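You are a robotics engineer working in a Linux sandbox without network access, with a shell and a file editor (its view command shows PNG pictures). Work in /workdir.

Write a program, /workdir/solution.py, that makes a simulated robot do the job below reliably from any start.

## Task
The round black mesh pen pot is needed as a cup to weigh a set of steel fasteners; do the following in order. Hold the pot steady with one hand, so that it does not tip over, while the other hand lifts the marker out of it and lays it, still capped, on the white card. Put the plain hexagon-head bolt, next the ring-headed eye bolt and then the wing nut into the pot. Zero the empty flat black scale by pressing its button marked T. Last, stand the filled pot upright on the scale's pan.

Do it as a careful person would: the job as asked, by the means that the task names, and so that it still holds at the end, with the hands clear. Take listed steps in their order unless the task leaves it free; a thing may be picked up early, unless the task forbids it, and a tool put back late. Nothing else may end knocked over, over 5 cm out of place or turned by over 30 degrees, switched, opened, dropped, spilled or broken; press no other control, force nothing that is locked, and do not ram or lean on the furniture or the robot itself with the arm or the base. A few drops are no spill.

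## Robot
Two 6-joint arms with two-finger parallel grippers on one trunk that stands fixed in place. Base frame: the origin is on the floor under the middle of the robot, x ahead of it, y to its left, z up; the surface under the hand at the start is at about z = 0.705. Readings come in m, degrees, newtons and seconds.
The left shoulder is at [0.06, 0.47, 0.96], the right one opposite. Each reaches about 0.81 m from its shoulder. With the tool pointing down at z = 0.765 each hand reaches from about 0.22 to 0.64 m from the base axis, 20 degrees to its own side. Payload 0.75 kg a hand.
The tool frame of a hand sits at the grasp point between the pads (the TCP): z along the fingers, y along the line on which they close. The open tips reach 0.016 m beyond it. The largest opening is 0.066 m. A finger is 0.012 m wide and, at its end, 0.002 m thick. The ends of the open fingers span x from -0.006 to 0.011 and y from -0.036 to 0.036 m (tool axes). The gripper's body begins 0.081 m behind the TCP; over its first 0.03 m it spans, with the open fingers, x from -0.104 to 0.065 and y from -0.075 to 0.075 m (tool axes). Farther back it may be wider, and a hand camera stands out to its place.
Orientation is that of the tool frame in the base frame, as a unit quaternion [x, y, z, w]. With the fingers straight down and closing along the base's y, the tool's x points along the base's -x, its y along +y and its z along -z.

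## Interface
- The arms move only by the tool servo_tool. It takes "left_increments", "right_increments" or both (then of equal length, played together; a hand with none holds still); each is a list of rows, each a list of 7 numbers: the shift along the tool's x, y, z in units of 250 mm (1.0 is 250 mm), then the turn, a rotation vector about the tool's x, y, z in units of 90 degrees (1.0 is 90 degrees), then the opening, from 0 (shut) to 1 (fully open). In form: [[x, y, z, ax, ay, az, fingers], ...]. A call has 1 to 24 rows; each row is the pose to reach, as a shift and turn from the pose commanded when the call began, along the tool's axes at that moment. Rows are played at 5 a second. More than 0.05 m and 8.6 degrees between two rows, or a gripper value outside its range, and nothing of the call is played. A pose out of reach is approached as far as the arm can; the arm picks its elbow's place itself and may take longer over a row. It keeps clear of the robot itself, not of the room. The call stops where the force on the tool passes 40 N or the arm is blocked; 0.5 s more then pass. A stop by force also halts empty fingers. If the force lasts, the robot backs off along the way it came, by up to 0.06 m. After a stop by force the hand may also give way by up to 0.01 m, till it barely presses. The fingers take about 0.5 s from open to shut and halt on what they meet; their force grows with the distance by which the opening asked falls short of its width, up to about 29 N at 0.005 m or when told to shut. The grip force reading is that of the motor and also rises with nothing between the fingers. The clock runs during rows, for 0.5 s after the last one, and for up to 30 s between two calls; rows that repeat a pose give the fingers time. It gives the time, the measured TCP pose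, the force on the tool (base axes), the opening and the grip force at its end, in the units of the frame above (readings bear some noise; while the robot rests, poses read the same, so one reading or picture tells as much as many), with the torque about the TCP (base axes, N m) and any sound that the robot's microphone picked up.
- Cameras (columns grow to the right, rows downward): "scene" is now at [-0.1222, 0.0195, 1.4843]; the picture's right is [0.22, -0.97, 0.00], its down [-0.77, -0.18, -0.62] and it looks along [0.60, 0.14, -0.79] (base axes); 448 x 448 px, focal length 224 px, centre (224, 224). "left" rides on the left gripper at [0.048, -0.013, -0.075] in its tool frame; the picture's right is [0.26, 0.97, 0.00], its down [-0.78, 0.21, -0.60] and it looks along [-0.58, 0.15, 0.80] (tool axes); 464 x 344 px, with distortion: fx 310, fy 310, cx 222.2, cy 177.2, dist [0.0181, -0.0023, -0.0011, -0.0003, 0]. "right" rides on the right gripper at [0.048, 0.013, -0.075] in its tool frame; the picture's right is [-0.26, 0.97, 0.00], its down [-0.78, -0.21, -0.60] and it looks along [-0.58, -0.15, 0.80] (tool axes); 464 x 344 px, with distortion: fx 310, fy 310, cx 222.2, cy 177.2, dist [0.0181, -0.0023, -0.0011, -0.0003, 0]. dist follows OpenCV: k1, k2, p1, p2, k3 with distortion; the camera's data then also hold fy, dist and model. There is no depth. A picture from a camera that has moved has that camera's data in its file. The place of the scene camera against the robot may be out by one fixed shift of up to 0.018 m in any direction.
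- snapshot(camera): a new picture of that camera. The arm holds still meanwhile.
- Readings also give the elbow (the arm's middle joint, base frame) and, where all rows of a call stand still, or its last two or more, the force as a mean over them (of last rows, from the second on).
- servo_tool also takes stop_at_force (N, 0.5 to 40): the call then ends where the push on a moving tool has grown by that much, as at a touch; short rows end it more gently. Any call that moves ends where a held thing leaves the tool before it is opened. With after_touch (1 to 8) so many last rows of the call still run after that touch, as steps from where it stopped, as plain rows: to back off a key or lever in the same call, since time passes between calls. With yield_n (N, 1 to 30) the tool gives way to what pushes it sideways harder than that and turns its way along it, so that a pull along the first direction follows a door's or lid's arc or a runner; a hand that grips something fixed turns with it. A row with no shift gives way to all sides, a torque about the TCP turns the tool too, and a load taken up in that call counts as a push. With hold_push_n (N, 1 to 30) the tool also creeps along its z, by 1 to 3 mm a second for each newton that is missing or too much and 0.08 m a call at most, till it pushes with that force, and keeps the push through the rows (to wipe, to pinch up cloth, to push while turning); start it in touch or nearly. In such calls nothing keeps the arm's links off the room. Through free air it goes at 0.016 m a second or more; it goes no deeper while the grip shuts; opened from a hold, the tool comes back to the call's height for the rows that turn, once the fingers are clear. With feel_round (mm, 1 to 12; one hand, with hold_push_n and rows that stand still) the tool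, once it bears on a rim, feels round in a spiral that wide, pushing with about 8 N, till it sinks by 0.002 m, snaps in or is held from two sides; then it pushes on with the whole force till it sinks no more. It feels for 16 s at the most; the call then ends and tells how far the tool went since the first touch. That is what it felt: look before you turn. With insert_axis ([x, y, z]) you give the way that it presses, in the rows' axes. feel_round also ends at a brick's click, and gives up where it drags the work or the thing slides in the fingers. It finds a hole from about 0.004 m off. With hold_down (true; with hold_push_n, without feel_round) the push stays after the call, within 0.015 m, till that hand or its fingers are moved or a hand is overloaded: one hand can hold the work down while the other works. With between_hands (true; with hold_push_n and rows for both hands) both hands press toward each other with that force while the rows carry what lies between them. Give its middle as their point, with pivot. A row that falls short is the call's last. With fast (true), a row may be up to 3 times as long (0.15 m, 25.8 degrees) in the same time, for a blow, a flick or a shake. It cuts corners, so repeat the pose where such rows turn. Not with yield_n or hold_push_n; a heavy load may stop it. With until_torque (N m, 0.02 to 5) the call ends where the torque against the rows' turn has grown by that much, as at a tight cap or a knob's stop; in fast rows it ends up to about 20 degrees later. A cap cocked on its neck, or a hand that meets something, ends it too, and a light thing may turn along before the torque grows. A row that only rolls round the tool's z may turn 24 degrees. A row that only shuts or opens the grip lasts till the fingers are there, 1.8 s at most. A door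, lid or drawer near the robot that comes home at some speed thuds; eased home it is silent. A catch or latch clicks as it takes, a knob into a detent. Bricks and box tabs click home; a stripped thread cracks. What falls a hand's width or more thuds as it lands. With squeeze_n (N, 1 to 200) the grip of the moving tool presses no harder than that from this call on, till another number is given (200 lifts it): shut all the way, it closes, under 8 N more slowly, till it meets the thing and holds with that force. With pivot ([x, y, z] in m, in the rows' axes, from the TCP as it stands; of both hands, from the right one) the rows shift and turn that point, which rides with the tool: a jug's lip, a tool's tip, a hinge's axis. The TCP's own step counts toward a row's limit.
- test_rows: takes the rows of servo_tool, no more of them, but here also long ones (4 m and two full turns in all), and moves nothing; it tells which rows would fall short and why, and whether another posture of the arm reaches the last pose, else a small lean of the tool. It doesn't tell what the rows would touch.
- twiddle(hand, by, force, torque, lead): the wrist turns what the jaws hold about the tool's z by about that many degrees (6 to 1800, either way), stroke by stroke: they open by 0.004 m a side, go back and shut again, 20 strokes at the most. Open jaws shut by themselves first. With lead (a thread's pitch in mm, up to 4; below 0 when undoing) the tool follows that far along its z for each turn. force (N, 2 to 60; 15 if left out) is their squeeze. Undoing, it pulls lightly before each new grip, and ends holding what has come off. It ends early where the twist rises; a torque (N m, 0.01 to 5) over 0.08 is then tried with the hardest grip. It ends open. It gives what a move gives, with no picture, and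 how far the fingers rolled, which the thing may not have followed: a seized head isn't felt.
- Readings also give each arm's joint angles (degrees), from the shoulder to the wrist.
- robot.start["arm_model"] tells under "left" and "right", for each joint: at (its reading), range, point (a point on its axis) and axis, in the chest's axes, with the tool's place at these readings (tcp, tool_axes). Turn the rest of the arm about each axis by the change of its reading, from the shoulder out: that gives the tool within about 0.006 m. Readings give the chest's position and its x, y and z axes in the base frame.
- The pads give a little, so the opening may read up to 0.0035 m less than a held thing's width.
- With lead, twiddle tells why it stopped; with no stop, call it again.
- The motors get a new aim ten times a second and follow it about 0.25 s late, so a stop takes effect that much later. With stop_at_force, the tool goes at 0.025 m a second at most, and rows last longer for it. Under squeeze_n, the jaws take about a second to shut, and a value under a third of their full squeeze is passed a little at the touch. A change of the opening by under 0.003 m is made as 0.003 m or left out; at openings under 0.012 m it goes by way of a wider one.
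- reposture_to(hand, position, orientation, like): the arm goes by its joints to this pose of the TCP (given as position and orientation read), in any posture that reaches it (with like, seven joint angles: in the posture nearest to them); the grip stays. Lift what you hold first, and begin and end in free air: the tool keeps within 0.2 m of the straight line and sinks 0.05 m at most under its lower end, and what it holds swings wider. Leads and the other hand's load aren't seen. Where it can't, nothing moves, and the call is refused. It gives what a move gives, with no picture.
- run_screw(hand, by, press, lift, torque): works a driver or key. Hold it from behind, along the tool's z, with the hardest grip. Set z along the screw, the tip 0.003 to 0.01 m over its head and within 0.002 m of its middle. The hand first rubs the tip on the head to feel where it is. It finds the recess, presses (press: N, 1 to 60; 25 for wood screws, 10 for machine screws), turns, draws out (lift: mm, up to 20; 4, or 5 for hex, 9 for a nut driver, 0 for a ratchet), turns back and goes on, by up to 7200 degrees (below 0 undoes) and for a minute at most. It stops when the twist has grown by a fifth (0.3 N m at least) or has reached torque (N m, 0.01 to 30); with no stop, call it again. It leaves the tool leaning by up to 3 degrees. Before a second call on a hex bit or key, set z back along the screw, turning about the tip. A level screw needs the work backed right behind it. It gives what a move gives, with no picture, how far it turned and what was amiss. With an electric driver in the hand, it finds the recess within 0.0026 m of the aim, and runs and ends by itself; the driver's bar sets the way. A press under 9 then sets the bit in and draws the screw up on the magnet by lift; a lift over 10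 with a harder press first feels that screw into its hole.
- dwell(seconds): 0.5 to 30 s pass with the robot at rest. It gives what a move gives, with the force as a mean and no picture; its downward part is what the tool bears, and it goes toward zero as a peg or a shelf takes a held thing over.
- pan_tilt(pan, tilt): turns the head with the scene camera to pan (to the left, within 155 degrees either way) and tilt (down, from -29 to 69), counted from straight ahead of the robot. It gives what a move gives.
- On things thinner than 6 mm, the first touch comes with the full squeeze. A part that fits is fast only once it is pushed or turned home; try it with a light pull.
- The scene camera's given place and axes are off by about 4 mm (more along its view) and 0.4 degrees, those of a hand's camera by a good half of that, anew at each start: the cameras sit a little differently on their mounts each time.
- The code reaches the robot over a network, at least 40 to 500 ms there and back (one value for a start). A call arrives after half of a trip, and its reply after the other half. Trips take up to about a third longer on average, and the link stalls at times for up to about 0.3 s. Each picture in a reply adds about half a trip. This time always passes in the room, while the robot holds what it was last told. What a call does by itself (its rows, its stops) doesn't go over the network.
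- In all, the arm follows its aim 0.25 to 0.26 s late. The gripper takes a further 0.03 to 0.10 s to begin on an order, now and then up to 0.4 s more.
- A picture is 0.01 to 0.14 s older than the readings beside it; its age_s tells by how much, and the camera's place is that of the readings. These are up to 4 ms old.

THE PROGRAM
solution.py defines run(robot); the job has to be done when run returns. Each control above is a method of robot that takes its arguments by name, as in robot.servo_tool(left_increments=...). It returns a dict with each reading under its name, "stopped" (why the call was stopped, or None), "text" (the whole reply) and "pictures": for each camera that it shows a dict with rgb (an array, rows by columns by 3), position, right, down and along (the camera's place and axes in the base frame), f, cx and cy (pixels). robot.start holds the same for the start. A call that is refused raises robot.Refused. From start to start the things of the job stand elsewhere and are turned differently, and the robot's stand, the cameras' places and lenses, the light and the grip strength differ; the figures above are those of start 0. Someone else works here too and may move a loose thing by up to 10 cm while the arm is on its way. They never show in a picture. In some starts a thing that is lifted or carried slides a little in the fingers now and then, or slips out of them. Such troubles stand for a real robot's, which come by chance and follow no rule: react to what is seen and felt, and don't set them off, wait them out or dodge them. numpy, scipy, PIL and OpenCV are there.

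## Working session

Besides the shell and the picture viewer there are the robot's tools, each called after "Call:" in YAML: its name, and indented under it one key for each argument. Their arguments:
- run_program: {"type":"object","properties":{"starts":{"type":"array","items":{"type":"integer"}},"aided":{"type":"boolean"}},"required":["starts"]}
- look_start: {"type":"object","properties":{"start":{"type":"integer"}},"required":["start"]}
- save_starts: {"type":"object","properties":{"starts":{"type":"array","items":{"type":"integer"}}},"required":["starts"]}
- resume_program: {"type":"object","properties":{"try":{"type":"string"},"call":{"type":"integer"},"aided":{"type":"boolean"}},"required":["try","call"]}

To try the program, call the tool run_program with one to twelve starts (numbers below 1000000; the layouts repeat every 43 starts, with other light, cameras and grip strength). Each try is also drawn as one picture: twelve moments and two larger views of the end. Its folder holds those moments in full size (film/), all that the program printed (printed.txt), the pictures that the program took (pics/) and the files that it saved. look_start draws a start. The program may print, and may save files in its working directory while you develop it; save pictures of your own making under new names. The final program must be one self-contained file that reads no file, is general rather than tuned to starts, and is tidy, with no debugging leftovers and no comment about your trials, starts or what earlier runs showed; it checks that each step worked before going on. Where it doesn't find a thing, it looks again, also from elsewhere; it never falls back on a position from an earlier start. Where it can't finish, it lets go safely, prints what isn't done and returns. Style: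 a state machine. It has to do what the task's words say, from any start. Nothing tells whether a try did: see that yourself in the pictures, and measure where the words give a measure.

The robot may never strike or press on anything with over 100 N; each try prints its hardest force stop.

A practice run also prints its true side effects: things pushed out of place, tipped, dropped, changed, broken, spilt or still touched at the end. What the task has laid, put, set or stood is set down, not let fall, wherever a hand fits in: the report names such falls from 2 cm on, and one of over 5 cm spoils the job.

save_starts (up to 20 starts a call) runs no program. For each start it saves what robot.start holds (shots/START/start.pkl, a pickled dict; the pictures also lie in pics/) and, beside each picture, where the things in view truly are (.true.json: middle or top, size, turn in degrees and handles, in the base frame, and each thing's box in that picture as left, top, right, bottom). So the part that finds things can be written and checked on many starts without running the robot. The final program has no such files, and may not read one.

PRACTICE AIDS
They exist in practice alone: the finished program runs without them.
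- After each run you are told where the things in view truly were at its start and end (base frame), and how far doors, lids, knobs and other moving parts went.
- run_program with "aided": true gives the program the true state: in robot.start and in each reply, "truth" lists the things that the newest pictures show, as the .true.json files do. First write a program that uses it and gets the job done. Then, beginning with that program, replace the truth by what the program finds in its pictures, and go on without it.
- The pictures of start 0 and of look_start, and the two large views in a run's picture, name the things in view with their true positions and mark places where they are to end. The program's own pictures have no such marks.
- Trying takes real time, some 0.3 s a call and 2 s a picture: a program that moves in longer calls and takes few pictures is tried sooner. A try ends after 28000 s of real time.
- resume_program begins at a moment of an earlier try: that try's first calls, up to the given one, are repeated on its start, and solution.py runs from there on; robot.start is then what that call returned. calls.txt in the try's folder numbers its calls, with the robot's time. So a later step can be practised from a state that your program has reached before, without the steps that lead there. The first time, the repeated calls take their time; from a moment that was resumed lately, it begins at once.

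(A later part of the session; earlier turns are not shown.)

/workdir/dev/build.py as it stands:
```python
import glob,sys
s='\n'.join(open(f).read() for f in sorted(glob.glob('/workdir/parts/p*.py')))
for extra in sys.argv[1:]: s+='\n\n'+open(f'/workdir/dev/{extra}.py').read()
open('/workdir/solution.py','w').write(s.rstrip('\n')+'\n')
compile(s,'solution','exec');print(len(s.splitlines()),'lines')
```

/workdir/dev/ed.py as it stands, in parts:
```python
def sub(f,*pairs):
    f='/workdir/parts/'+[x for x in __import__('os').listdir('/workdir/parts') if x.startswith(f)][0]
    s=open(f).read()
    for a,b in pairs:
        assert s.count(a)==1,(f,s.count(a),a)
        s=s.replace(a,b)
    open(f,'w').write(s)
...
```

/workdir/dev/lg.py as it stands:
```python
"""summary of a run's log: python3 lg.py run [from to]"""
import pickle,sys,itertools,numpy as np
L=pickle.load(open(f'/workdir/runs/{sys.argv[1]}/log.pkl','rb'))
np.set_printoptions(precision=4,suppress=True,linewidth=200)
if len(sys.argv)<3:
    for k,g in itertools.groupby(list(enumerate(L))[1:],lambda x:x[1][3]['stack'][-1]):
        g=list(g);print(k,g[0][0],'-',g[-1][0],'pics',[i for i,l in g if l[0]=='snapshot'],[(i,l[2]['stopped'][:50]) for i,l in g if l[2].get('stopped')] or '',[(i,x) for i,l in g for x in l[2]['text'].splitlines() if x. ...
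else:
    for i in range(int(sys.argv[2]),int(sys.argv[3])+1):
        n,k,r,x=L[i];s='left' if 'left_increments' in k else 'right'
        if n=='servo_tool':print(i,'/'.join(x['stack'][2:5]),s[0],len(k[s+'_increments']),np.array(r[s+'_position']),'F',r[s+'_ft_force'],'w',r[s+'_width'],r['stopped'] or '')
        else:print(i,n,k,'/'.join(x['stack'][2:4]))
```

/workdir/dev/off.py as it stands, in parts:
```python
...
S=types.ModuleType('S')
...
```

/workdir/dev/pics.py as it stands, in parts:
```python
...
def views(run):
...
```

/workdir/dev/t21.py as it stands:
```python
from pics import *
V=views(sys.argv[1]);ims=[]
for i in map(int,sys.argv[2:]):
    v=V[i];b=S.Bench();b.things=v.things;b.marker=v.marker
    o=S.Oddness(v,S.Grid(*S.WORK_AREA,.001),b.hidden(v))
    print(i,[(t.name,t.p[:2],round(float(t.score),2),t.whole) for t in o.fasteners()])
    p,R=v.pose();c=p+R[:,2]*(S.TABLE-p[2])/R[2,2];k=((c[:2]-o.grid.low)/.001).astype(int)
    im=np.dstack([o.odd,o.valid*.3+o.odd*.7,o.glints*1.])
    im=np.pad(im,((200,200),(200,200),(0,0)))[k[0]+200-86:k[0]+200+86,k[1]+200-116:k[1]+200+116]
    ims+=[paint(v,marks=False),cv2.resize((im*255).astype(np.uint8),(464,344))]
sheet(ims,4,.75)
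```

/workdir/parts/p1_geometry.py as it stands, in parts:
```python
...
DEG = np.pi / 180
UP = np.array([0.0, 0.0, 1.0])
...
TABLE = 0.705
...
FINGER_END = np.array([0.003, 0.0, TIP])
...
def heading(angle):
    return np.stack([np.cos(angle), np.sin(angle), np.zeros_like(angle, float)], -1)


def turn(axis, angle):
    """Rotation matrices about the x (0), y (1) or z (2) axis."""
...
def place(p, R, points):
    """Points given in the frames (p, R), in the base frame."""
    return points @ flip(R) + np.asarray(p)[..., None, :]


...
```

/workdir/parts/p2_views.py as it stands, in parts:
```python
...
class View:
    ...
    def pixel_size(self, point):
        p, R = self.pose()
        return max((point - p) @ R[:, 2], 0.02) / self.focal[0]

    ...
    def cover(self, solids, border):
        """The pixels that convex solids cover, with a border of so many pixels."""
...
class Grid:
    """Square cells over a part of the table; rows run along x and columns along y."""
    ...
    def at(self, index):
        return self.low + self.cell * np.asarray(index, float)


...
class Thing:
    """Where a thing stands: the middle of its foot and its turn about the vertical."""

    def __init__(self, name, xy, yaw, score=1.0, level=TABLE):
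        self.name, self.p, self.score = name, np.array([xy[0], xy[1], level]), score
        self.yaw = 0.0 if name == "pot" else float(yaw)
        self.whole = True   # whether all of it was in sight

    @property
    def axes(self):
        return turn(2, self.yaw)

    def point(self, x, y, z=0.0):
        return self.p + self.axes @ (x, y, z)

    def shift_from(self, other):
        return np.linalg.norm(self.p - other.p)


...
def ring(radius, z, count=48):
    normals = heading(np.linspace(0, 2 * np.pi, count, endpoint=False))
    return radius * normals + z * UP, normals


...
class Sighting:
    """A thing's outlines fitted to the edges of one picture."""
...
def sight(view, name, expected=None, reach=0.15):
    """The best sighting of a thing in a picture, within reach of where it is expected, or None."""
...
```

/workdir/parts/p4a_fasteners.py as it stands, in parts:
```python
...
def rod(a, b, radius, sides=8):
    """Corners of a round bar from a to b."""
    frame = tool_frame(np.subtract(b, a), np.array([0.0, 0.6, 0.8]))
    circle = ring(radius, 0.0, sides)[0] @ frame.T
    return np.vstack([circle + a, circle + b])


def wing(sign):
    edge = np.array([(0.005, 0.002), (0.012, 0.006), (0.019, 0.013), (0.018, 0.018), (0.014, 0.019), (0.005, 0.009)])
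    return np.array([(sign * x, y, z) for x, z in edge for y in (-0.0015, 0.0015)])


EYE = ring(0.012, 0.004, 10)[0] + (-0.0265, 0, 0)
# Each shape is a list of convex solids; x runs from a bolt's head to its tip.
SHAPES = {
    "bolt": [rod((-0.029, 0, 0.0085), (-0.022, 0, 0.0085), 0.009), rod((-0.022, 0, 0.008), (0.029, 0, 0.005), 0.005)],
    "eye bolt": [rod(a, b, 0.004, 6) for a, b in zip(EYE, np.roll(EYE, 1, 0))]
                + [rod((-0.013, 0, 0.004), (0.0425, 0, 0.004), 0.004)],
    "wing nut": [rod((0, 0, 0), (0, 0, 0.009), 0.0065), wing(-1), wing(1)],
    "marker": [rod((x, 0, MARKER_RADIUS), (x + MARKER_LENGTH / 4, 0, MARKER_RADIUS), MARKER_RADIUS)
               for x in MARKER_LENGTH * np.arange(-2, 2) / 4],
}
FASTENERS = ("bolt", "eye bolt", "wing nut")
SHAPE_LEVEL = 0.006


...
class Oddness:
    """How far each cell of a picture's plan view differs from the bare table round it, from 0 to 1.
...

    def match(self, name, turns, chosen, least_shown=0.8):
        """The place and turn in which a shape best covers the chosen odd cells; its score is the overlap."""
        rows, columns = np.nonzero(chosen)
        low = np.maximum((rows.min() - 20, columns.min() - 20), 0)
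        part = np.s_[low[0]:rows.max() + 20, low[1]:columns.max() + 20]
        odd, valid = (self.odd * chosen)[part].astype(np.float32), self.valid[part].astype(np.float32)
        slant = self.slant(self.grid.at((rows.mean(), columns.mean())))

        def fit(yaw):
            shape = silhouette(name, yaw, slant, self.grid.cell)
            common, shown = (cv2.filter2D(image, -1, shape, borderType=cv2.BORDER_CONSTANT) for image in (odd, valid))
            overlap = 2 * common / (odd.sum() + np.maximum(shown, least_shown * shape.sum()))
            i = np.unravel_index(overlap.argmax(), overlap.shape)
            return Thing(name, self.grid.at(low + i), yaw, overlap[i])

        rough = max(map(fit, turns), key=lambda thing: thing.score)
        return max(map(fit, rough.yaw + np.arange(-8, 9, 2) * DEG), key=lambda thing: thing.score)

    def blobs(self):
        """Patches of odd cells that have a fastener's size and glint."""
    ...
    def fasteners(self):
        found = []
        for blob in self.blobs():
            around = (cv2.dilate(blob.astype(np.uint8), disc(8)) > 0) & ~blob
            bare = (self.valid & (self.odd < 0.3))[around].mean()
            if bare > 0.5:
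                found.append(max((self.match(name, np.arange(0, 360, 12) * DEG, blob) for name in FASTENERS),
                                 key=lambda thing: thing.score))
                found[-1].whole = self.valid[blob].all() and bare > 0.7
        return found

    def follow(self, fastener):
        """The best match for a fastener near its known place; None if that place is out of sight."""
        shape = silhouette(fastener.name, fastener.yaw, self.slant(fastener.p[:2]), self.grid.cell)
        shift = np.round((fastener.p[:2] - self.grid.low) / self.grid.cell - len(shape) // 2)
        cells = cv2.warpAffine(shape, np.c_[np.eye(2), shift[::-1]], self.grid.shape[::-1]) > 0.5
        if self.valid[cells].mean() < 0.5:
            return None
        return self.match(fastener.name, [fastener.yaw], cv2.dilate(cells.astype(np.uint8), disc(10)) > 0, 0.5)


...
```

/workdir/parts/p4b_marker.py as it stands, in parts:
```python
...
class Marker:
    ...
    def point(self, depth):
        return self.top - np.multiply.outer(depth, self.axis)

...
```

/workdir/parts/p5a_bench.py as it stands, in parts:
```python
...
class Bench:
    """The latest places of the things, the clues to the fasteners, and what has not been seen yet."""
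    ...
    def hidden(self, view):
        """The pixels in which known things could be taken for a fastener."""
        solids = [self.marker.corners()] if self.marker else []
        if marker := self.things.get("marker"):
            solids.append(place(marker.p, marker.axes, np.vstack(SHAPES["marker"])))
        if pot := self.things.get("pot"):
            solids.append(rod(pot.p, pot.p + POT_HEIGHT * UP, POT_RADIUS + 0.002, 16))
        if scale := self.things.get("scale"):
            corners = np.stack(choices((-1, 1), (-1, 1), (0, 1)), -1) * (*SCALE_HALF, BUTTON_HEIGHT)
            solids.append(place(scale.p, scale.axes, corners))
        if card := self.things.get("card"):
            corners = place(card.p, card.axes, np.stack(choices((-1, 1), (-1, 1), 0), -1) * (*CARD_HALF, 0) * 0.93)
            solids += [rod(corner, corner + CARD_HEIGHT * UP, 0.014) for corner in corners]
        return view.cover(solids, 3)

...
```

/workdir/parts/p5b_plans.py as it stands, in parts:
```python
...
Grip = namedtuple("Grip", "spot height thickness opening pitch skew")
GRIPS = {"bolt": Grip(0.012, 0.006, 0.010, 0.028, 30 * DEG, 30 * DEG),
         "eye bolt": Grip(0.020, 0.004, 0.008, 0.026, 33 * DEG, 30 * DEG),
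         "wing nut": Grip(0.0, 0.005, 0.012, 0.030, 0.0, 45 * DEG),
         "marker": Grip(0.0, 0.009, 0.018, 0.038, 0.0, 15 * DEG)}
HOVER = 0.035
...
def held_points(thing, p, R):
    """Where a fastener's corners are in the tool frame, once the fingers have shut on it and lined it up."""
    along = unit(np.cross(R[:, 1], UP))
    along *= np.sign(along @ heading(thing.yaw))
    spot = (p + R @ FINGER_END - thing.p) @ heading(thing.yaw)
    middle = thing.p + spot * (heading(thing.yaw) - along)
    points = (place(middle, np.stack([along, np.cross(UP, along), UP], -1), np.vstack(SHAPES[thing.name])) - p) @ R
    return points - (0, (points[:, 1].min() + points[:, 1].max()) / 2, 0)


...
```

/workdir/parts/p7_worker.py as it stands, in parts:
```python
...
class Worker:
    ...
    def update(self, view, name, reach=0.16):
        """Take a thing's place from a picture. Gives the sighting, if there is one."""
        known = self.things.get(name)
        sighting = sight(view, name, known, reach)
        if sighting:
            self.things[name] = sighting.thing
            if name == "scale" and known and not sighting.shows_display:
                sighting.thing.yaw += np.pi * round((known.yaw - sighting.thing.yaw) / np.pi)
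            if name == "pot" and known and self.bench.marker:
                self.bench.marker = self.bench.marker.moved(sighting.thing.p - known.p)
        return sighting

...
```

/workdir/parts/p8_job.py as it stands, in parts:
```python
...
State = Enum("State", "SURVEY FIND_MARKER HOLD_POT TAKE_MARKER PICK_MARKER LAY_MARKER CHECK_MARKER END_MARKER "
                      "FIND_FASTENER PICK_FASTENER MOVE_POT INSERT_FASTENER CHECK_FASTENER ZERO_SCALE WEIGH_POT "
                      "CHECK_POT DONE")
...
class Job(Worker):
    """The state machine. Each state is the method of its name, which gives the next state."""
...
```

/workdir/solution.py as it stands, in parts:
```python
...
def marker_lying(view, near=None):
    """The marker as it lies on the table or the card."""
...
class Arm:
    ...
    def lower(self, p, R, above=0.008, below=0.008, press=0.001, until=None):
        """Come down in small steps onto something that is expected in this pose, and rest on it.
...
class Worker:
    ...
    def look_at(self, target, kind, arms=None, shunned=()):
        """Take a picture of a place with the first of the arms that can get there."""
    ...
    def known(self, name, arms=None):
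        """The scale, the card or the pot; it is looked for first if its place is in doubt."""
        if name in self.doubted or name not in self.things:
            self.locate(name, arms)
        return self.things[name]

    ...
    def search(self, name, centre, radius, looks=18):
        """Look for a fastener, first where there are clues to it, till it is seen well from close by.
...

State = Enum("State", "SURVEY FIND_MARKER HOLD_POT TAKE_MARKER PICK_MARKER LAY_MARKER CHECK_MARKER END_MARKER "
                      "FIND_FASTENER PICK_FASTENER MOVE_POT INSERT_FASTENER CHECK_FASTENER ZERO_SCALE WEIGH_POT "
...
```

View /workdir/dev/s1.png

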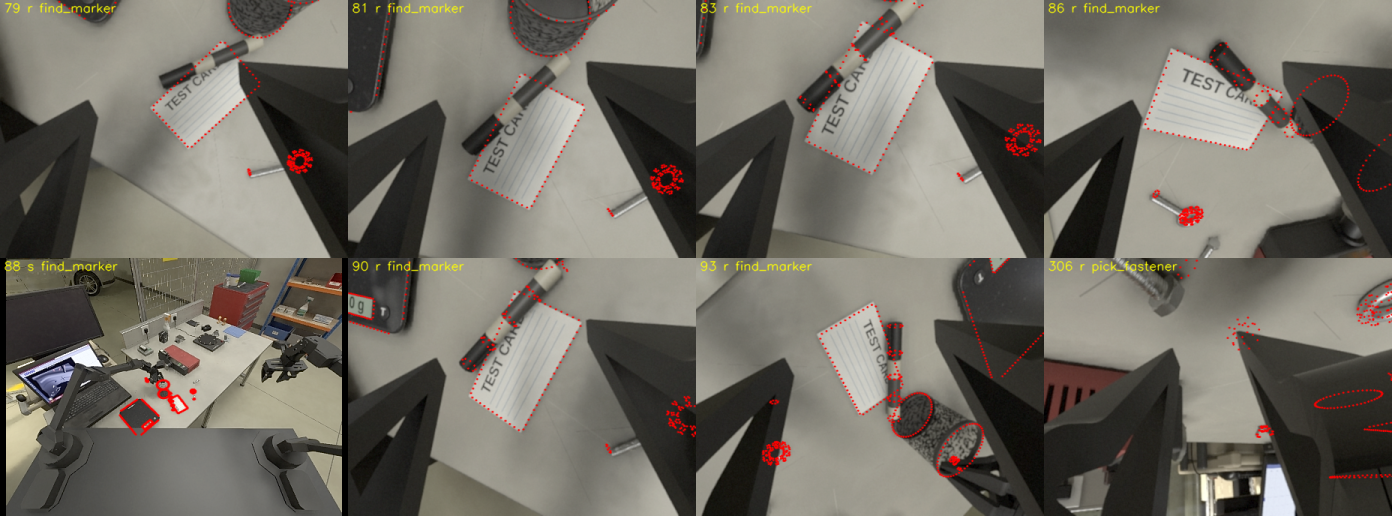

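View /workdir/dev/s2.png

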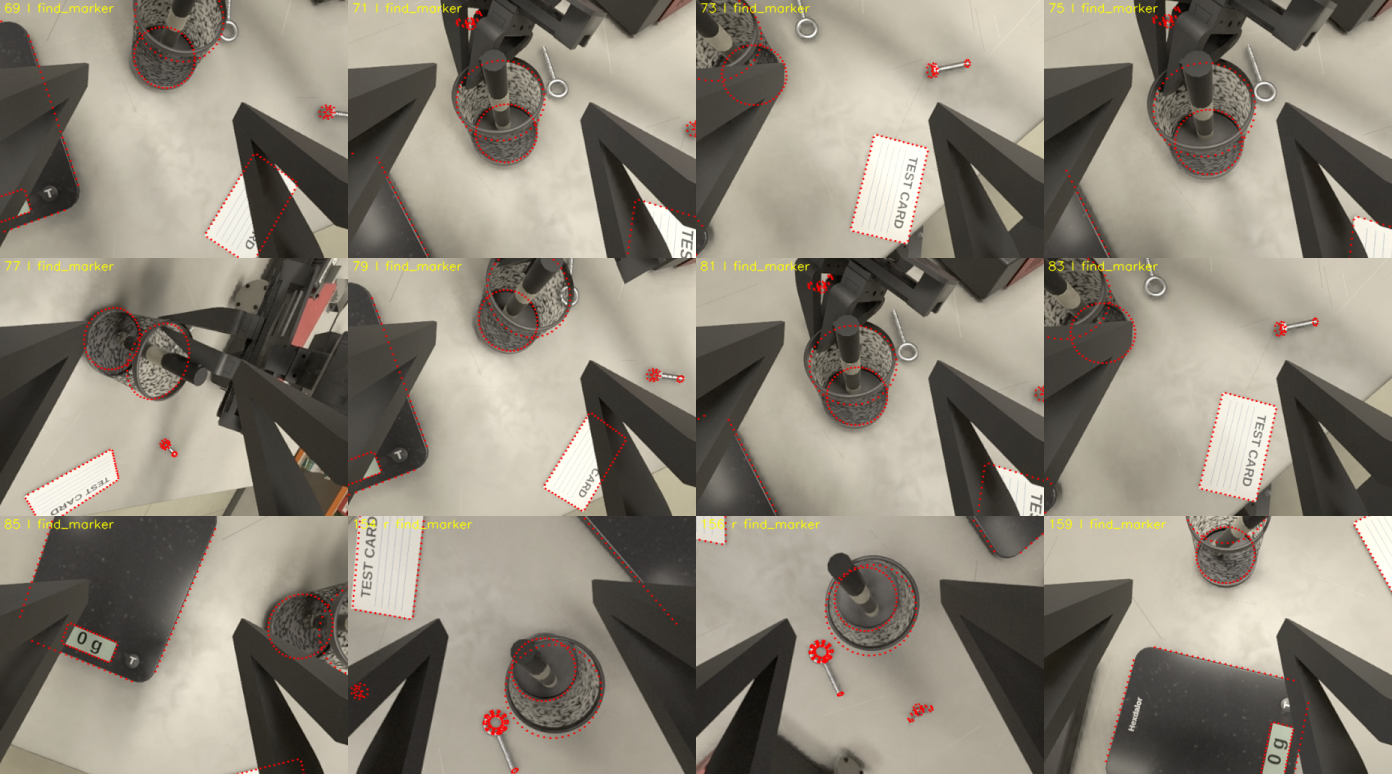

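```bash
cd /workdir/dev; cat ed.py; cat t39.py; for b in 013 014 015 016 017; do python3 t39.py $b 2>&1 | cut -c1-200; done | head -60; grep -n "SHAPES\|GRIPS\|silhouette(" ../parts/*.py | cut -c1-170
```

```text
def sub(f,*pairs):
    f='/workdir/parts/'+[x for x in __import__('os').listdir('/workdir/parts') if x.startswith(f)][0]
    s=open(f).read()
    for a,b in pairs:
        assert s.count(a)==1,(f,s.count(a),a)
        s=s.replace(a,b)
    open(f,'w').write(s)
def cut(f,start,end,new):
    """replace from start up to (not including) end"""
    f='/workdir/parts/'+[x for x in __import__('os').listdir('/workdir/parts') if x.startswith(f)][0]
    s=open(f).read();assert s.count(start)==1,(start,s.count(start));a=s.index(start);b=s.index(end,a+1) if end else len(s)
    open(f,'w').write(s[:a]+new+s[b:])
"""true jumps of things while no hand holds them, and falls"""
from off import *
for d in sorted(glob.glob('/workdir/runs/%s_*'%sys.argv[1])):
    L=pickle.load(open(d+'/log.pkl','rb'));T={};o=[];falls=[]
    for i,(n,k,r,x) in enumerate(L):
        for t in r.get('truth',[]):
            nm=t['name']
            if nm in('bolt','eye bolt','wing nut','test card','parts scale','pen pot','marker'):
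                if nm in T and x:
                    dd=np.subtract(t['centre'],T[nm]['centre']);held=[h for h,_ in x['arms'].values()]
                    if 'release' in x['stack'] and x['stack'][-1]=='insert_fastener' and nm==x['step'][0]:falls.append('%s %.0f'%(nm[0],-1e3*dd[2]))
                    elif np.linalg.norm(dd)>.015 and not any(h and h in nm for h in held) and 'pot' not in held and T[nm]['centre'][2]<.72+.04*(nm=='pen pot'):o.append((i,x['stack'][-1][:6],nm,T[nm]['centre'][:2],t['centre']))
                T[nm]=t
    print(d[-8:],falls,o)
_start11 ['b 82', 'e 56', 'w 60'] []
_start15 ['b 69', 'e 34', 'w 46'] []
_start18 ['b 61', 'e 41', 'w 64'] []
_start21 ['b 63', 'e 57', 'w 56'] []
3_start5 ['b 65', 'e 25', 'w 44'] [(96, 'pick_f', 'bolt', [0.272, -0.291], [0.288, -0.221, 0.714])]
_start52 ['b 59', 'e 45', 'w 45'] []
_start54 ['b 78', 'e 71', 'w 63'] [(96, 'pick_f', 'bolt', [0.577, -0.198], [0.536, -0.228, 0.714])]
3_start6 ['b 57', 'e 43', 'w 72'] []
_start25 [] []
_start31 [] []
_start33 [] []
_start41 [] []
_start16 ['b 74', 'e 49', 'w 56'] [(170, 'pick_f', 'wing nut', [0.564, -0.065], [0.542, -0.145, 0.715])]
_start22 ['b 70', 'e 12', 'w 55'] []
_start24 ['b 71', 'e 24', 'w 55'] []
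_start25 ['b 71', 'e 30', 'w 51'] []
_start31 ['b 56', 'e 29', 'w 54'] []
_start33 [] [(92, 'pick_f', 'bolt', [0.247, -0.024], [0.2, 0.003, 0.714])]
_start34 ['b 74', 'e 22', 'w 54'] []
_start35 ['b 60', 'e 59', 'w 48'] []
_start36 ['b 47', 'e 74', 'w 65'] []
_start37 ['b 58', 'e 54', 'w 62'] []
_start38 ['b 58', 'e 43', 'w 43'] []
_start41 ['b 67', 'e 29', 'w 48'] []
start100 ['b 79', 'e 71', 'w 59'] []
start103 ['b 55', 'e 50', 'w 65'] []
start105 ['b 52', 'e 40', 'w 10'] []
_start33 ['b 58', 'e 29', 'w 43'] [(165, 'pick_f', 'eye bolt', [0.484, -0.049], [0.5, -0.055, 0.711])]
_start41 ['b 59', 'e 22', 'w 59'] [(100, 'pick_f', 'bolt', [0.261, -0.032], [0.203, 0.045, 0.714])]
_start87 ['b 52', 'e 30', 'w 67'] []
_start89 ['b 67', 'e 38', 'w 54'] []
_start90 ['b 61', 'e 32', 'w 45'] [(155, 'pick_f', 'eye bolt', [0.603, -0.105], [0.547, -0.067, 0.709])]
_start93 ['b 74', 'e 16', 'w 65'] [(104, 'pick_f', 'bolt', [0.445, -0.083], [0.478, -0.151, 0.714])]
_start94 ['b 63', 'e 25', 'w 45'] [(133, 'pick_f', 'eye bolt', [0.37, -0.173], [0.294, -0.129, 0.709])]
_start96 ['b 43', 'e 42', 'w 36'] []
_start99 ['b 82', 'e 69', 'w 53'] [(165, 'pick_f', 'wing nut', [0.562, 0.234], [0.516, 0.273, 0.715])]
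start106 [] []
start109 [] []
start112 [] []
start115 [] []
start116 [] []
start118 [] [(256, 'pick_f', 'wing nut', [0.479, 0.25], [0.501, 0.191, 0.715])]
../parts/p4a_fasteners.py:20:SHAPES = {
../parts/p4a_fasteners.py:32:def silhouette(name, yaw, slant, cell):
../parts/p4a_fasteners.py:34:    half = int((np.abs(np.vstack(SHAPES[name])).max() + 0.014 * np.linalg.norm(slant)) / cell) + 3
../parts/p4a_fasteners.py:36:    for solid in SHAPES[name]:
../parts/p4a_fasteners.py:78:            shape = silhouette(name, yaw, slant, self.grid.cell)
../parts/p4a_fasteners.py:110:        shape = silhouette(fastener.name, fastener.yaw, self.slant(fastener.p[:2]), self.grid.cell)
../parts/p5a_bench.py:60:        half = half or np.abs(np.vstack(SHAPES[name])).max(0)
../parts/p5a_bench.py:73:            solids.append(place(marker.p, marker.axes, np.vstack(SHAPES["marker"])))
../parts/p5b_plans.py:143:GRIPS = {"bolt": Grip(0.012, 0.006, 0.010, 0.028, 30 * DEG, 30 * DEG),
../parts/p5b_plans.py:153:    grip = GRIPS[thing.name]
../parts/p5b_plans.py:177:    points = (place(middle, np.stack([along, np.cross(UP, along), UP], -1), np.vstack(SHAPES[thing.name])) - p) @ R
../parts/p7_worker.py:231:        grip = GRIPS[thing.name]
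../parts/p8_job.py:258:                                       held_points(thing, grip.p, grip.R), GRIPS[thing.name].thickness)
```

```bash
cd /workdir/dev; cat > e1.py <<'EOF'
from ed import *
sub('p2',('''    """Where a thing stands: the middle of its foot and its turn about the vertical."""

    def __init__(self, name, xy, yaw, score=1.0, level=TABLE):
        self.name, self.p, self.score = name, np.array([xy[0], xy[1], level]), score
        self.yaw = 0.0 if name == "pot" else float(yaw)
''','''    """Where a thing stands: the middle of its foot and its turn about the vertical."""

    def __init__(self, form, xy, yaw, score=1.0, level=TABLE):
        self.form, self.name = form, form.removeprefix("tipped ")
        self.p, self.score = np.array([xy[0], xy[1], level]), score
        self.yaw = 0.0 if form == "pot" else float(yaw)
'''))
sub('p4a',('''EYE = ring(0.012, 0.004, 10)[0] + (-0.0265, 0, 0)
''','''EYE = ring(0.012, 0.004, 10)[0] + (-0.0265, 0, 0)
WING_NUT = [rod((0, 0, 0), (0, 0, 0.009), 0.0065), wing(-1), wing(1)]
'''),
('''    "wing nut": [rod((0, 0, 0), (0, 0, 0.009), 0.0065), wing(-1), wing(1)],
''','''    "wing nut": WING_NUT,
    "tipped wing nut": [solid @ turn(0, 90 * DEG) + (0, -0.0045, 0.0065) for solid in WING_NUT],
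'''),
('''FASTENERS = ("bolt", "eye bolt", "wing nut")
''','''FASTENERS = ("bolt", "eye bolt", "wing nut")
FORMS = (*FASTENERS, "tipped wing nut")
'''),
('def silhouette(name,','def silhouette(form,'),('np.vstack(SHAPES[name])).max() +','np.vstack(SHAPES[form])).max() +'),('in SHAPES[name]:','in SHAPES[form]:'),
('def match(self, name,','def match(self, form,'),('silhouette(name, yaw, slant, self','silhouette(form, yaw, slant, self'),('return Thing(name, self.grid.at(low','return Thing(form, self.grid.at(low'),
('self.match(name, np.arange(0, 360, 12) * DEG, blob) for name in FASTENERS','self.match(form, np.arange(0, 360, 12) * DEG, blob) for form in FORMS'),
('silhouette(fastener.name,','silhouette(fastener.form,'),('self.match(fastener.name,','self.match(fastener.form,'))
sub('p5a',('np.vstack(SHAPES[name])).max(0)','np.vstack(SHAPES[thing.form])).max(0)'),
('''        if marker := self.things.get("marker"):
            solids.append(place(marker.p, marker.axes, np.vstack(SHAPES["marker"])))
''','''        if marker := self.things.get("marker"):
            solids.append(corners_of(marker))
'''))
sub('p4a',('''def silhouette(''','''def corners_of(thing):
    return place(thing.p, thing.axes, np.vstack(SHAPES[thing.form]))


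def silhouette('''))
sub('p5b',('''         "marker": Grip(''','''         "tipped wing nut": Grip(0.0, 0.005, 0.010, 0.030, 0.0, 20 * DEG),
         "marker": Grip('''),('grip = GRIPS[thing.name]','grip = GRIPS[thing.form]'),
('''    spot = (p + R @ FINGER_END - thing.p) @ heading(thing.yaw)
    middle = thing.p + spot * (heading(thing.yaw) - along)
    points = (place(middle, np.stack([along, np.cross(UP, along), UP], -1), np.vstack(SHAPES[thing.name])) - p) @ R
    return points - (0, (points[:, 1].min() + points[:, 1].max()) / 2, 0)
''','''    spot = (p + R @ FINGER_END - thing.p) @ heading(thing.yaw)
    lined_up = Thing(thing.form, thing.p + spot * (heading(thing.yaw) - along), np.arctan2(along[1], along[0]))
    aside = (lined_up.point(spot, 0, GRIPS[thing.form].height) - p) @ R[:, 1]
    return (corners_of(lined_up) - p) @ R - (0, aside, 0)
'''))
sub('p7',('grip = GRIPS[thing.name]','grip = GRIPS[thing.form]'),
('''        known = self.things.get(name)
        sighting = sight(view, name, known, reach)
''','''        known = self.things.get(name)
        if name == "card" and "marker" in self.things:
            view.blind |= view.cover([corners_of(self.things["marker"])], 4)
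        sighting = sight(view, name, known, reach)
'''))
sub('p8',('GRIPS[thing.name].thickness','GRIPS[thing.form].thickness'))
EOF
python3 e1.py; python3 t21.py 019_start125 242 244 246 248 250 252 225 229; python3 - <<'EOF'
from pics import *
V=views('019_start128')
for i in(79,81,83,86,90,93):
    v=V[i];a=S.sight(v,'card',v.things['card'])
    if 'marker' in v.things:v.blind|=v.cover([S.corners_of(v.things['marker'])],4)
    b=S.Sighting(v,v.things['card']);print(i,bool(a),b.convincing,b.counts,b.in_sight,b.firmness,b.darker_side,b.thing.p)
print(np.vstack(S.SHAPES['tipped wing nut']).min(0),np.vstack(S.SHAPES['tipped wing nut']).max(0))
EOF
```

```text
242 [('wing nut', array([0.622, 0.171]), 0.86, np.True_)]
244 [('wing nut', array([0.621, 0.17 ]), 0.85, np.True_)]
246 [('wing nut', array([0.621, 0.171]), 0.85, np.True_)]
248 [('wing nut', array([0.625, 0.187]), 0.66, np.False_)]
250 [('wing nut', array([0.62 , 0.171]), 0.81, np.True_)]
252 []
225 [('wing nut', array([0.572, 0.119]), 0.76, np.True_)]
229 [('wing nut', array([0.571, 0.121]), 0.82, np.False_)]
79 False False [42] 52 14.0 0.8726716 [ 0.409 -0.036  0.705]
81 False False [54] 64 22.0 0.89694476 [ 0.41  -0.036  0.705]
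83 False True [45] 45 20.0 0.8691499 [ 0.41  -0.036  0.705]
86 False True [44] 44 17.0 0.9508933 [ 0.409 -0.037  0.705]
90 False True [43] 43 19.0 0.9154085 [ 0.41  -0.036  0.705]
93 False True [45] 45 19.0 0.9376976 [ 0.409 -0.039  0.705]
[-0.019 -0.004  0.   ] [0.019 0.014 0.013]
```

```bash
cd /workdir/dev; cat > t42.py <<'EOF'
"""fastener classification against the truth over a batch"""
from pics import *
from collections import Counter
C=Counter()
for d in sorted(glob.glob('/workdir/runs/%s_*'%sys.argv[1]))[int(sys.argv[2])::2]:
    run=d.split('/')[-1];V=views(run)
    for i,v in V.items():
        if v.camera.name=='scene' or v.stack[-1] in('pick_fastener','insert_fastener','hold_pot'):continue
        b=S.Bench();b.things=v.things or V[max(k for k in V if V[k].stack[-1]=='hold_pot')].things;b.marker=v.marker
        o=S.Oddness(v,S.Grid(*S.WORK_AREA,.001),b.hidden(v))
        for t in o.fasteners():
            if t.score<S.SURE or not t.whole:continue
            near=[n for n in S.FASTENERS if n in v.T and np.linalg.norm(t.p[:2]-v.T[n]['centre'][:2])<.025]
            C[t.form,tuple(near)]+=1
            if t.form.startswith('tip') or t.name not in near:print(run,i,v.stack[-1],t.form,t.p[:2],round(float(t.score),2),near,'px %.1f'%(1e3*v.pixel_size(t.p)))
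print(C)
EOF
python3 t42.py 016 0 > o0.txt & python3 t42.py 016 1 > o1.txt; wait; cat o0.txt o1.txt
```

```text
016_start105 6 survey tipped wing nut [0.51  0.286] 0.86 ['wing nut'] px 1.4
016_start41 90 find_fastener tipped wing nut [0.548 0.157] 0.74 ['wing nut'] px 0.9
016_start41 169 check_fastener tipped wing nut [0.548 0.158] 0.79 ['wing nut'] px 0.9
016_start93 28 survey wing nut [ 0.451 -0.075] 0.75 ['bolt'] px 1.4
Counter({('wing nut', ('wing nut',)): 31, ('bolt', ('bolt',)): 27, ('eye bolt', ('eye bolt',)): 23, ('tipped wing nut', ('wing nut',)): 3, ('wing nut', ('bolt',)): 1})
016_start33 25 survey tipped wing nut [0.589 0.125] 0.88 ['wing nut'] px 1.2
Counter({('bolt', ('bolt',)): 23, ('wing nut', ('wing nut',)): 23, ('eye bolt', ('eye bolt',)): 18, ('tipped wing nut', ('wing nut',)): 1})
```

```bash
cd /workdir/dev; cat > e1.py <<'EOF'
from ed import *
sub('p4a',('''                found.append(max((self.match(form, np.arange(0, 360, 12) * DEG, blob) for form in FORMS),
                                 key=lambda thing: thing.score))
''','''                matches = [self.match(form, np.arange(0, 360, 12) * DEG, blob) for form in FORMS]
                # Seen aslant, an upright wing nut looks much like a tipped one, and it is the likelier.
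                found.append(max(matches, key=lambda thing: thing.score - 0.1 * (thing.form != thing.name)))
'''))
EOF
python3 e1.py; python3 - <<'EOF'
from pics import *
for run,ii in(('016_start105',[6]),('016_start41',[90,169]),('016_start33',[25]),('019_start125',[242,244,246,250])):
  V=views(run)
  for i in ii:
    v=V[i];b=S.Bench();b.things=v.things;b.marker=v.marker
    o=S.Oddness(v,S.Grid(*S.WORK_AREA,.001),b.hidden(v))
    print(run,i,[[round(float(o.match(f,np.arange(0,360,12)*S.DEG,bl).score),2) for f in S.FORMS] for bl in o.blobs()],[(t.form,t.p[:2]) for t in o.fasteners()])
EOF
python3 build.py drop harness; python3 lg.py 019_start125 236 242
```

```text
016_start105 6 [[0.53, 0.56, 0.55, 0.63], [0.59, 0.53, 0.85, 0.86]] [('eye bolt', array([0.288, 0.116])), ('wing nut', array([0.512, 0.285]))]
016_start41 90 [[0.54, 0.54, 0.37, 0.4], [0.36, 0.26, 0.68, 0.53], [0.63, 0.47, 0.76, 0.86], [0.54, 0.42, 0.74, 0.74]] [('bolt', array([0.317, 0.056])), ('wing nut', array([0.31 , 0.123])), ('tipped wing nut', array([ 0.366, -0.016])), ('wing nut', array([0.55, 0.16]))]
016_start41 169 [[0.62, 0.54, 0.4, 0.45], [0.49, 0.74, 0.51, 0.62], [0.55, 0.46, 0.78, 0.79]] [('eye bolt', array([ 0.381, -0.049])), ('wing nut', array([0.55, 0.16]))]
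016_start33 25 [[0.56, 0.39, 0.79, 0.73], [0.68, 0.53, 0.87, 0.88]] [('wing nut', array([0.25 , 0.158])), ('wing nut', array([0.591, 0.125]))]
019_start125 242 [[0.58, 0.52, 0.61, 0.86]] [('tipped wing nut', array([0.622, 0.171]))]
019_start125 244 [[0.7, 0.58, 0.63, 0.85], [0.37, 0.27, 0.67, 0.52]] [('tipped wing nut', array([0.621, 0.17 ]))]
019_start125 246 [[0.58, 0.5, 0.59, 0.85]] [('tipped wing nut', array([0.621, 0.171]))]
019_start125 250 [[0.64, 0.58, 0.64, 0.81]] [('tipped wing nut', array([0.62 , 0.171]))]
2389 lines
236 slide/rise/pick l 8 [0.5679 0.1247 0.7833] F [8.8, -4.2, -6.8] w 0.0116 
237 slide/rise/pick l 3 [0.5673 0.125  0.7838] F [3.7, -1.5, -7.7] w 0.0265 
238 set_fingers/recover/carefully l 4 [0.5669 0.1247 0.7849] F [-5.4, 1.5, -6.4] w 0.0 
239 set_fingers/release/recover l 4 [0.5676 0.1248 0.7856] F [13.4, -6.2, -5.9] w 0.0201 
240 slide/rise/recover l 4 [0.5654 0.1263 0.8111] F [0.4, -0.2, -7.8] w 0.0201 
241 swing/route/go l 19 [0.568  0.1261 0.8979] F [-2.3, 1.9, -8.6] w 0.066 
242 snapshot {'camera': 'left'} search/find_fastener
```

```bash
cd /workdir/dev; cat build.py; cat > skip.py <<'EOF'
# dev hook: after the survey go straight to the wing nut
_survey=Job.survey
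def _skip(self):
    _survey(self);self.bench.marker=None;self.steps=self.steps[3:];self.bench.potted+=['bolt','eye bolt'];self.covered=.25
    return State.FIND_FASTENER
Job.survey=_skip
EOF
python3 build.py skip harness; sed -n 238,243p ../runs/019_start125/calls.txt | cut -c1-150
```

```text
import glob,sys
s='\n'.join(open(f).read() for f in sorted(glob.glob('/workdir/parts/p*.py')))
for extra in sys.argv[1:]: s+='\n\n'+open(f'/workdir/dev/{extra}.py').read()
open('/workdir/solution.py','w').write(s.rstrip('\n')+'\n')
compile(s,'solution','exec');print(len(s.splitlines()),'lines')
2381 lines
238 521.8 s servo_tool
239 523.5 s servo_tool
240 525.0 s servo_tool
241 529.6 s servo_tool
242 529.8 s snapshot
243 532.3 s servo_tool
```

Call:
resume_program:
  try: "019_start125"
  call: 241
  aided: true

```text
start 125: the program ran to its end; ended at 781 s after 110 calls; force stops 0; side effects: none; picture: runs/020_start125/film.png
truly, at the start (base frame, m): pen pot middle [0.45, 0.05, 0.754], turned -90.0 degrees; marker middle [0.439, 0.05, 0.768], turned -180.0 degrees; test card middle [0.246, 0.032, 0.706], turned -91.0 degrees; bolt middle [0.257, -0.161, 0.714], turned -42.0 degrees; eye bolt middle [0.411, -0.059, 0.709], turned -123.0 degrees; wing nut middle [0.565, 0.116, 0.715], turned -68.0 degrees; parts scale tare button middle [0.334, 0.225, 0.724], slid to -0.0 (shut 0.0, open 0.002); parts scale pan top [0.438, 0.28, 0.723], turned -90.0 degrees; parts scale middle [0.42, 0.28, 0.714], turned -90.0 degrees; scanner power key middle [0.498, -0.211, 0.775], slid to -0.0 (shut 0.0, open 0.002); scanner scan key middle [0.538, -0.211, 0.775], slid to -0.0 (shut 0.0, open 0.002)
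truly, at the end (base frame, m): pen pot middle [0.433, 0.28, 0.772], turned -92.0 degrees; marker middle [0.245, 0.029, 0.716], turned -165.0 degrees; test card middle [0.247, 0.033, 0.706], turned -91.0 degrees; bolt middle [0.438, 0.285, 0.736], turned 83.0 degrees; eye bolt middle [0.435, 0.279, 0.756], turned -31.0 degrees; wing nut middle [0.408, 0.296, 0.737], turned -121.0 degrees; parts scale tare button middle [0.334, 0.225, 0.724], slid to -0.0 (shut 0.0, open 0.002); parts scale pan top [0.438, 0.28, 0.723], turned -90.0 degrees; parts scale middle [0.42, 0.28, 0.714], turned -90.0 degrees; laptop enter key middle [0.742, 0.36, 0.738], slid to -0.0 (shut 0.0, open 0.002); laptop middle [0.714, 0.468, 0.725], turned -87.0 degrees; laptop space key middle [0.698, 0.495, 0.738], slid to -0.0 (shut 0.0, open 0.002); lens shutter middle [0.607, -0.376, 0.742], slid to 0.0 (shut 0.0, open 0.034)
truly, parts that move: parts scale tare button slides from 0 (shut) to 2 (open) mm: -0 at the start, -0 to 2 on the way, -0 at the end; scanner power key slides from 0 (shut) to 2 (open) mm: -0 at the start, -0 to -0 on the way, -0 at the end; scanner scan key slides from 0 (shut) to 2 (open) mm: -0 at the start, -0 to -0 on the way, -0 at the end; laptop space key slides from 0 (shut) to 2 (open) mm: -0 at the start, -0 to -0 on the way, -0 at the end; laptop enter key slides from 0 (shut) to 2 (open) mm: -0 at the start, -0 to -0 on the way, -0 at the end; laptop lid turns from 0 (shut) to 110 (open) degrees: 110.2 at the start, 110.2 to 110.2 on the way, 110.2 at the end; laptop power key slides from 0 (shut) to 2 (open) mm: -0 at the start, -0 to -0 on the way, -0 at the end; battery latch turns from 0 (shut) to 90 (open) degrees: 0 at the start, 0 to 0 on the way, 0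 at the end
Traceback (most recent call last):
  File "solution.py", line 2378, in run
    try:j.run()
        ~~~~~^^
  File "solution.py", line 1979, in run
    state = getattr(self, state.name.lower())()
  File "solution.py", line 2165, in check_marker
    view = self.look_at(self.things["card"].p, "card")
                        ~~~~~~~~~~~^^^^^^^^
KeyError: 'card'

calls 111 pics 26 cpu 32 moves 0
```

```bash
cd /workdir/dev; cat > e1.py <<'EOF'
from ed import *
sub('p8',('''        view = self.look_at(self.things["card"].p, "card")
        marker = self.things["marker"] = marker_lying(view, self.things["card"].p)
''','''        card = self.known("card")
        view = self.look_at(card.p, "card")
        marker = self.things["marker"] = marker_lying(view, card.p)
'''))
EOF
python3 e1.py; cat > lint.py <<'EOF'
import ast,re,collections
s=open('/workdir/solution.py').read();L=s.splitlines()
for i,l in enumerate(L,1):
    if len(l)>120:print(i,len(l),l.strip()[:200])
    if l!=l.rstrip():print(i,'trailing')
t=ast.parse(s);use=collections.Counter()
for n in ast.walk(t):
    if isinstance(n,ast.Name) and isinstance(n.ctx,ast.Load):use[n.id]+=1
    if isinstance(n,ast.Attribute) and isinstance(n.ctx,ast.Load):use[n.attr]+=1
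states={x.lower() for x in re.search(r'Enum\("State",(.*?)\)',s,re.S).group(1).replace('"',' ').split()} if 'Enum("State"' in s else set()
for n in ast.walk(t):
    nm=None
    if isinstance(n,(ast.FunctionDef,ast.ClassDef)):nm=n.name
    elif isinstance(n,ast.Name) and isinstance(n.ctx,ast.Store):nm=n.id
    elif isinstance(n,ast.Attribute) and isinstance(n.ctx,ast.Store):nm=n.attr
    elif isinstance(n,ast.alias):nm=n.asname or n.name
    if nm and not use[nm] and nm not in states and not nm.startswith('_'):print('unused',nm,getattr(n,'lineno',''))
for f in ast.walk(t):
    if isinstance(f,ast.FunctionDef):
        ld={n.id for n in ast.walk(f) if isinstance(n,ast.Name) and isinstance(n.ctx,ast.Load)}
        st={n.id for n in ast.walk(f) if isinstance(n,ast.Name) and isinstance(n.ctx,ast.Store)}|{a.arg for a in f.args.args}
        u=st-ld-{'_','self'}
        if u:print('unused local',f.name,u)
b=t.body
for x,y in zip(b,b[1:]):
    if isinstance(x,(ast.FunctionDef,ast.ClassDef)) or isinstance(y,(ast.FunctionDef,ast.ClassDef)):
        k=x.end_lineno;n=0
        while not L[k+n].strip():n+=1
        if n!=2:print('blank',k,n)
EOF
python3 build.py; python3 lint.py
```

```text
2348 lines
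837 125 + [(depth, angle, 0, way) for depth, way in ((0.043, -1), (0.0665, 1), (LABEL_END, -1)) for angle in (-45, -15, 15, 45)])
855 124 weight = view.clear(outside) * view.clear(inside) * np.where(along.T == 0, np.linalg.norm(side, axis=1)[:, None], 1)
870 136 best = ranked(np.repeat(best, 40, 0) + share * np.multiply(spread, random.normal(size=(40 * len(best), len(spread)))), step)[:8]
1032 123 glimpses = [glimpse for glimpse in glimpses if not self.taken(glimpse, glimpse.name) and not self.on_card(glimpse)]
1150 123 return inverse(side, np.array([0.3, 0.44 * np.sign(SHOULDER[side][1]), 1.05]), tool_frame([0.15, 0, -1], np.eye(3)[1]))
1235 123 end = thing.point(0, 0, grip.height) + np.outer(np.minimum(grip.spot, np.where(pitch < 0, 0.008, 1)), thing.axes[:, 0])
1284 123 yaw, lean, azimuth = choices(np.arange(0, 360, 20) * DEG, np.array([1, 12, 24, 34]) * DEG, np.arange(0, 360, 30) * DEG)
1287 122 base = (lean / (15 * DEG)) ** 2 + 0.3 * np.abs(inverse(space.side, p, R)[:, 5]) + reach_cost(space.side, p + ABOVE, R)
1646 122 LOOKS = {"scale": (0.018, 0.11, (0.32, 0.38)), "card": (0.0, 0.07, (0.24, 0.29)), "pot": (0.09, 0.05, (0.19, 0.24, 0.29)),
1809 126 view = self.look_at(last.p, "card") if last else self.look_at(self.bench.next_to_search(centre, 0.12), "wide")
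2037 123 if not {"scale", "pot"} <= set(things) or min(sum(s.view.camera.name == side for s in kept) for side in SIDES) < 6:
unused sees 330
blank 254 3
blank 1637 3
```

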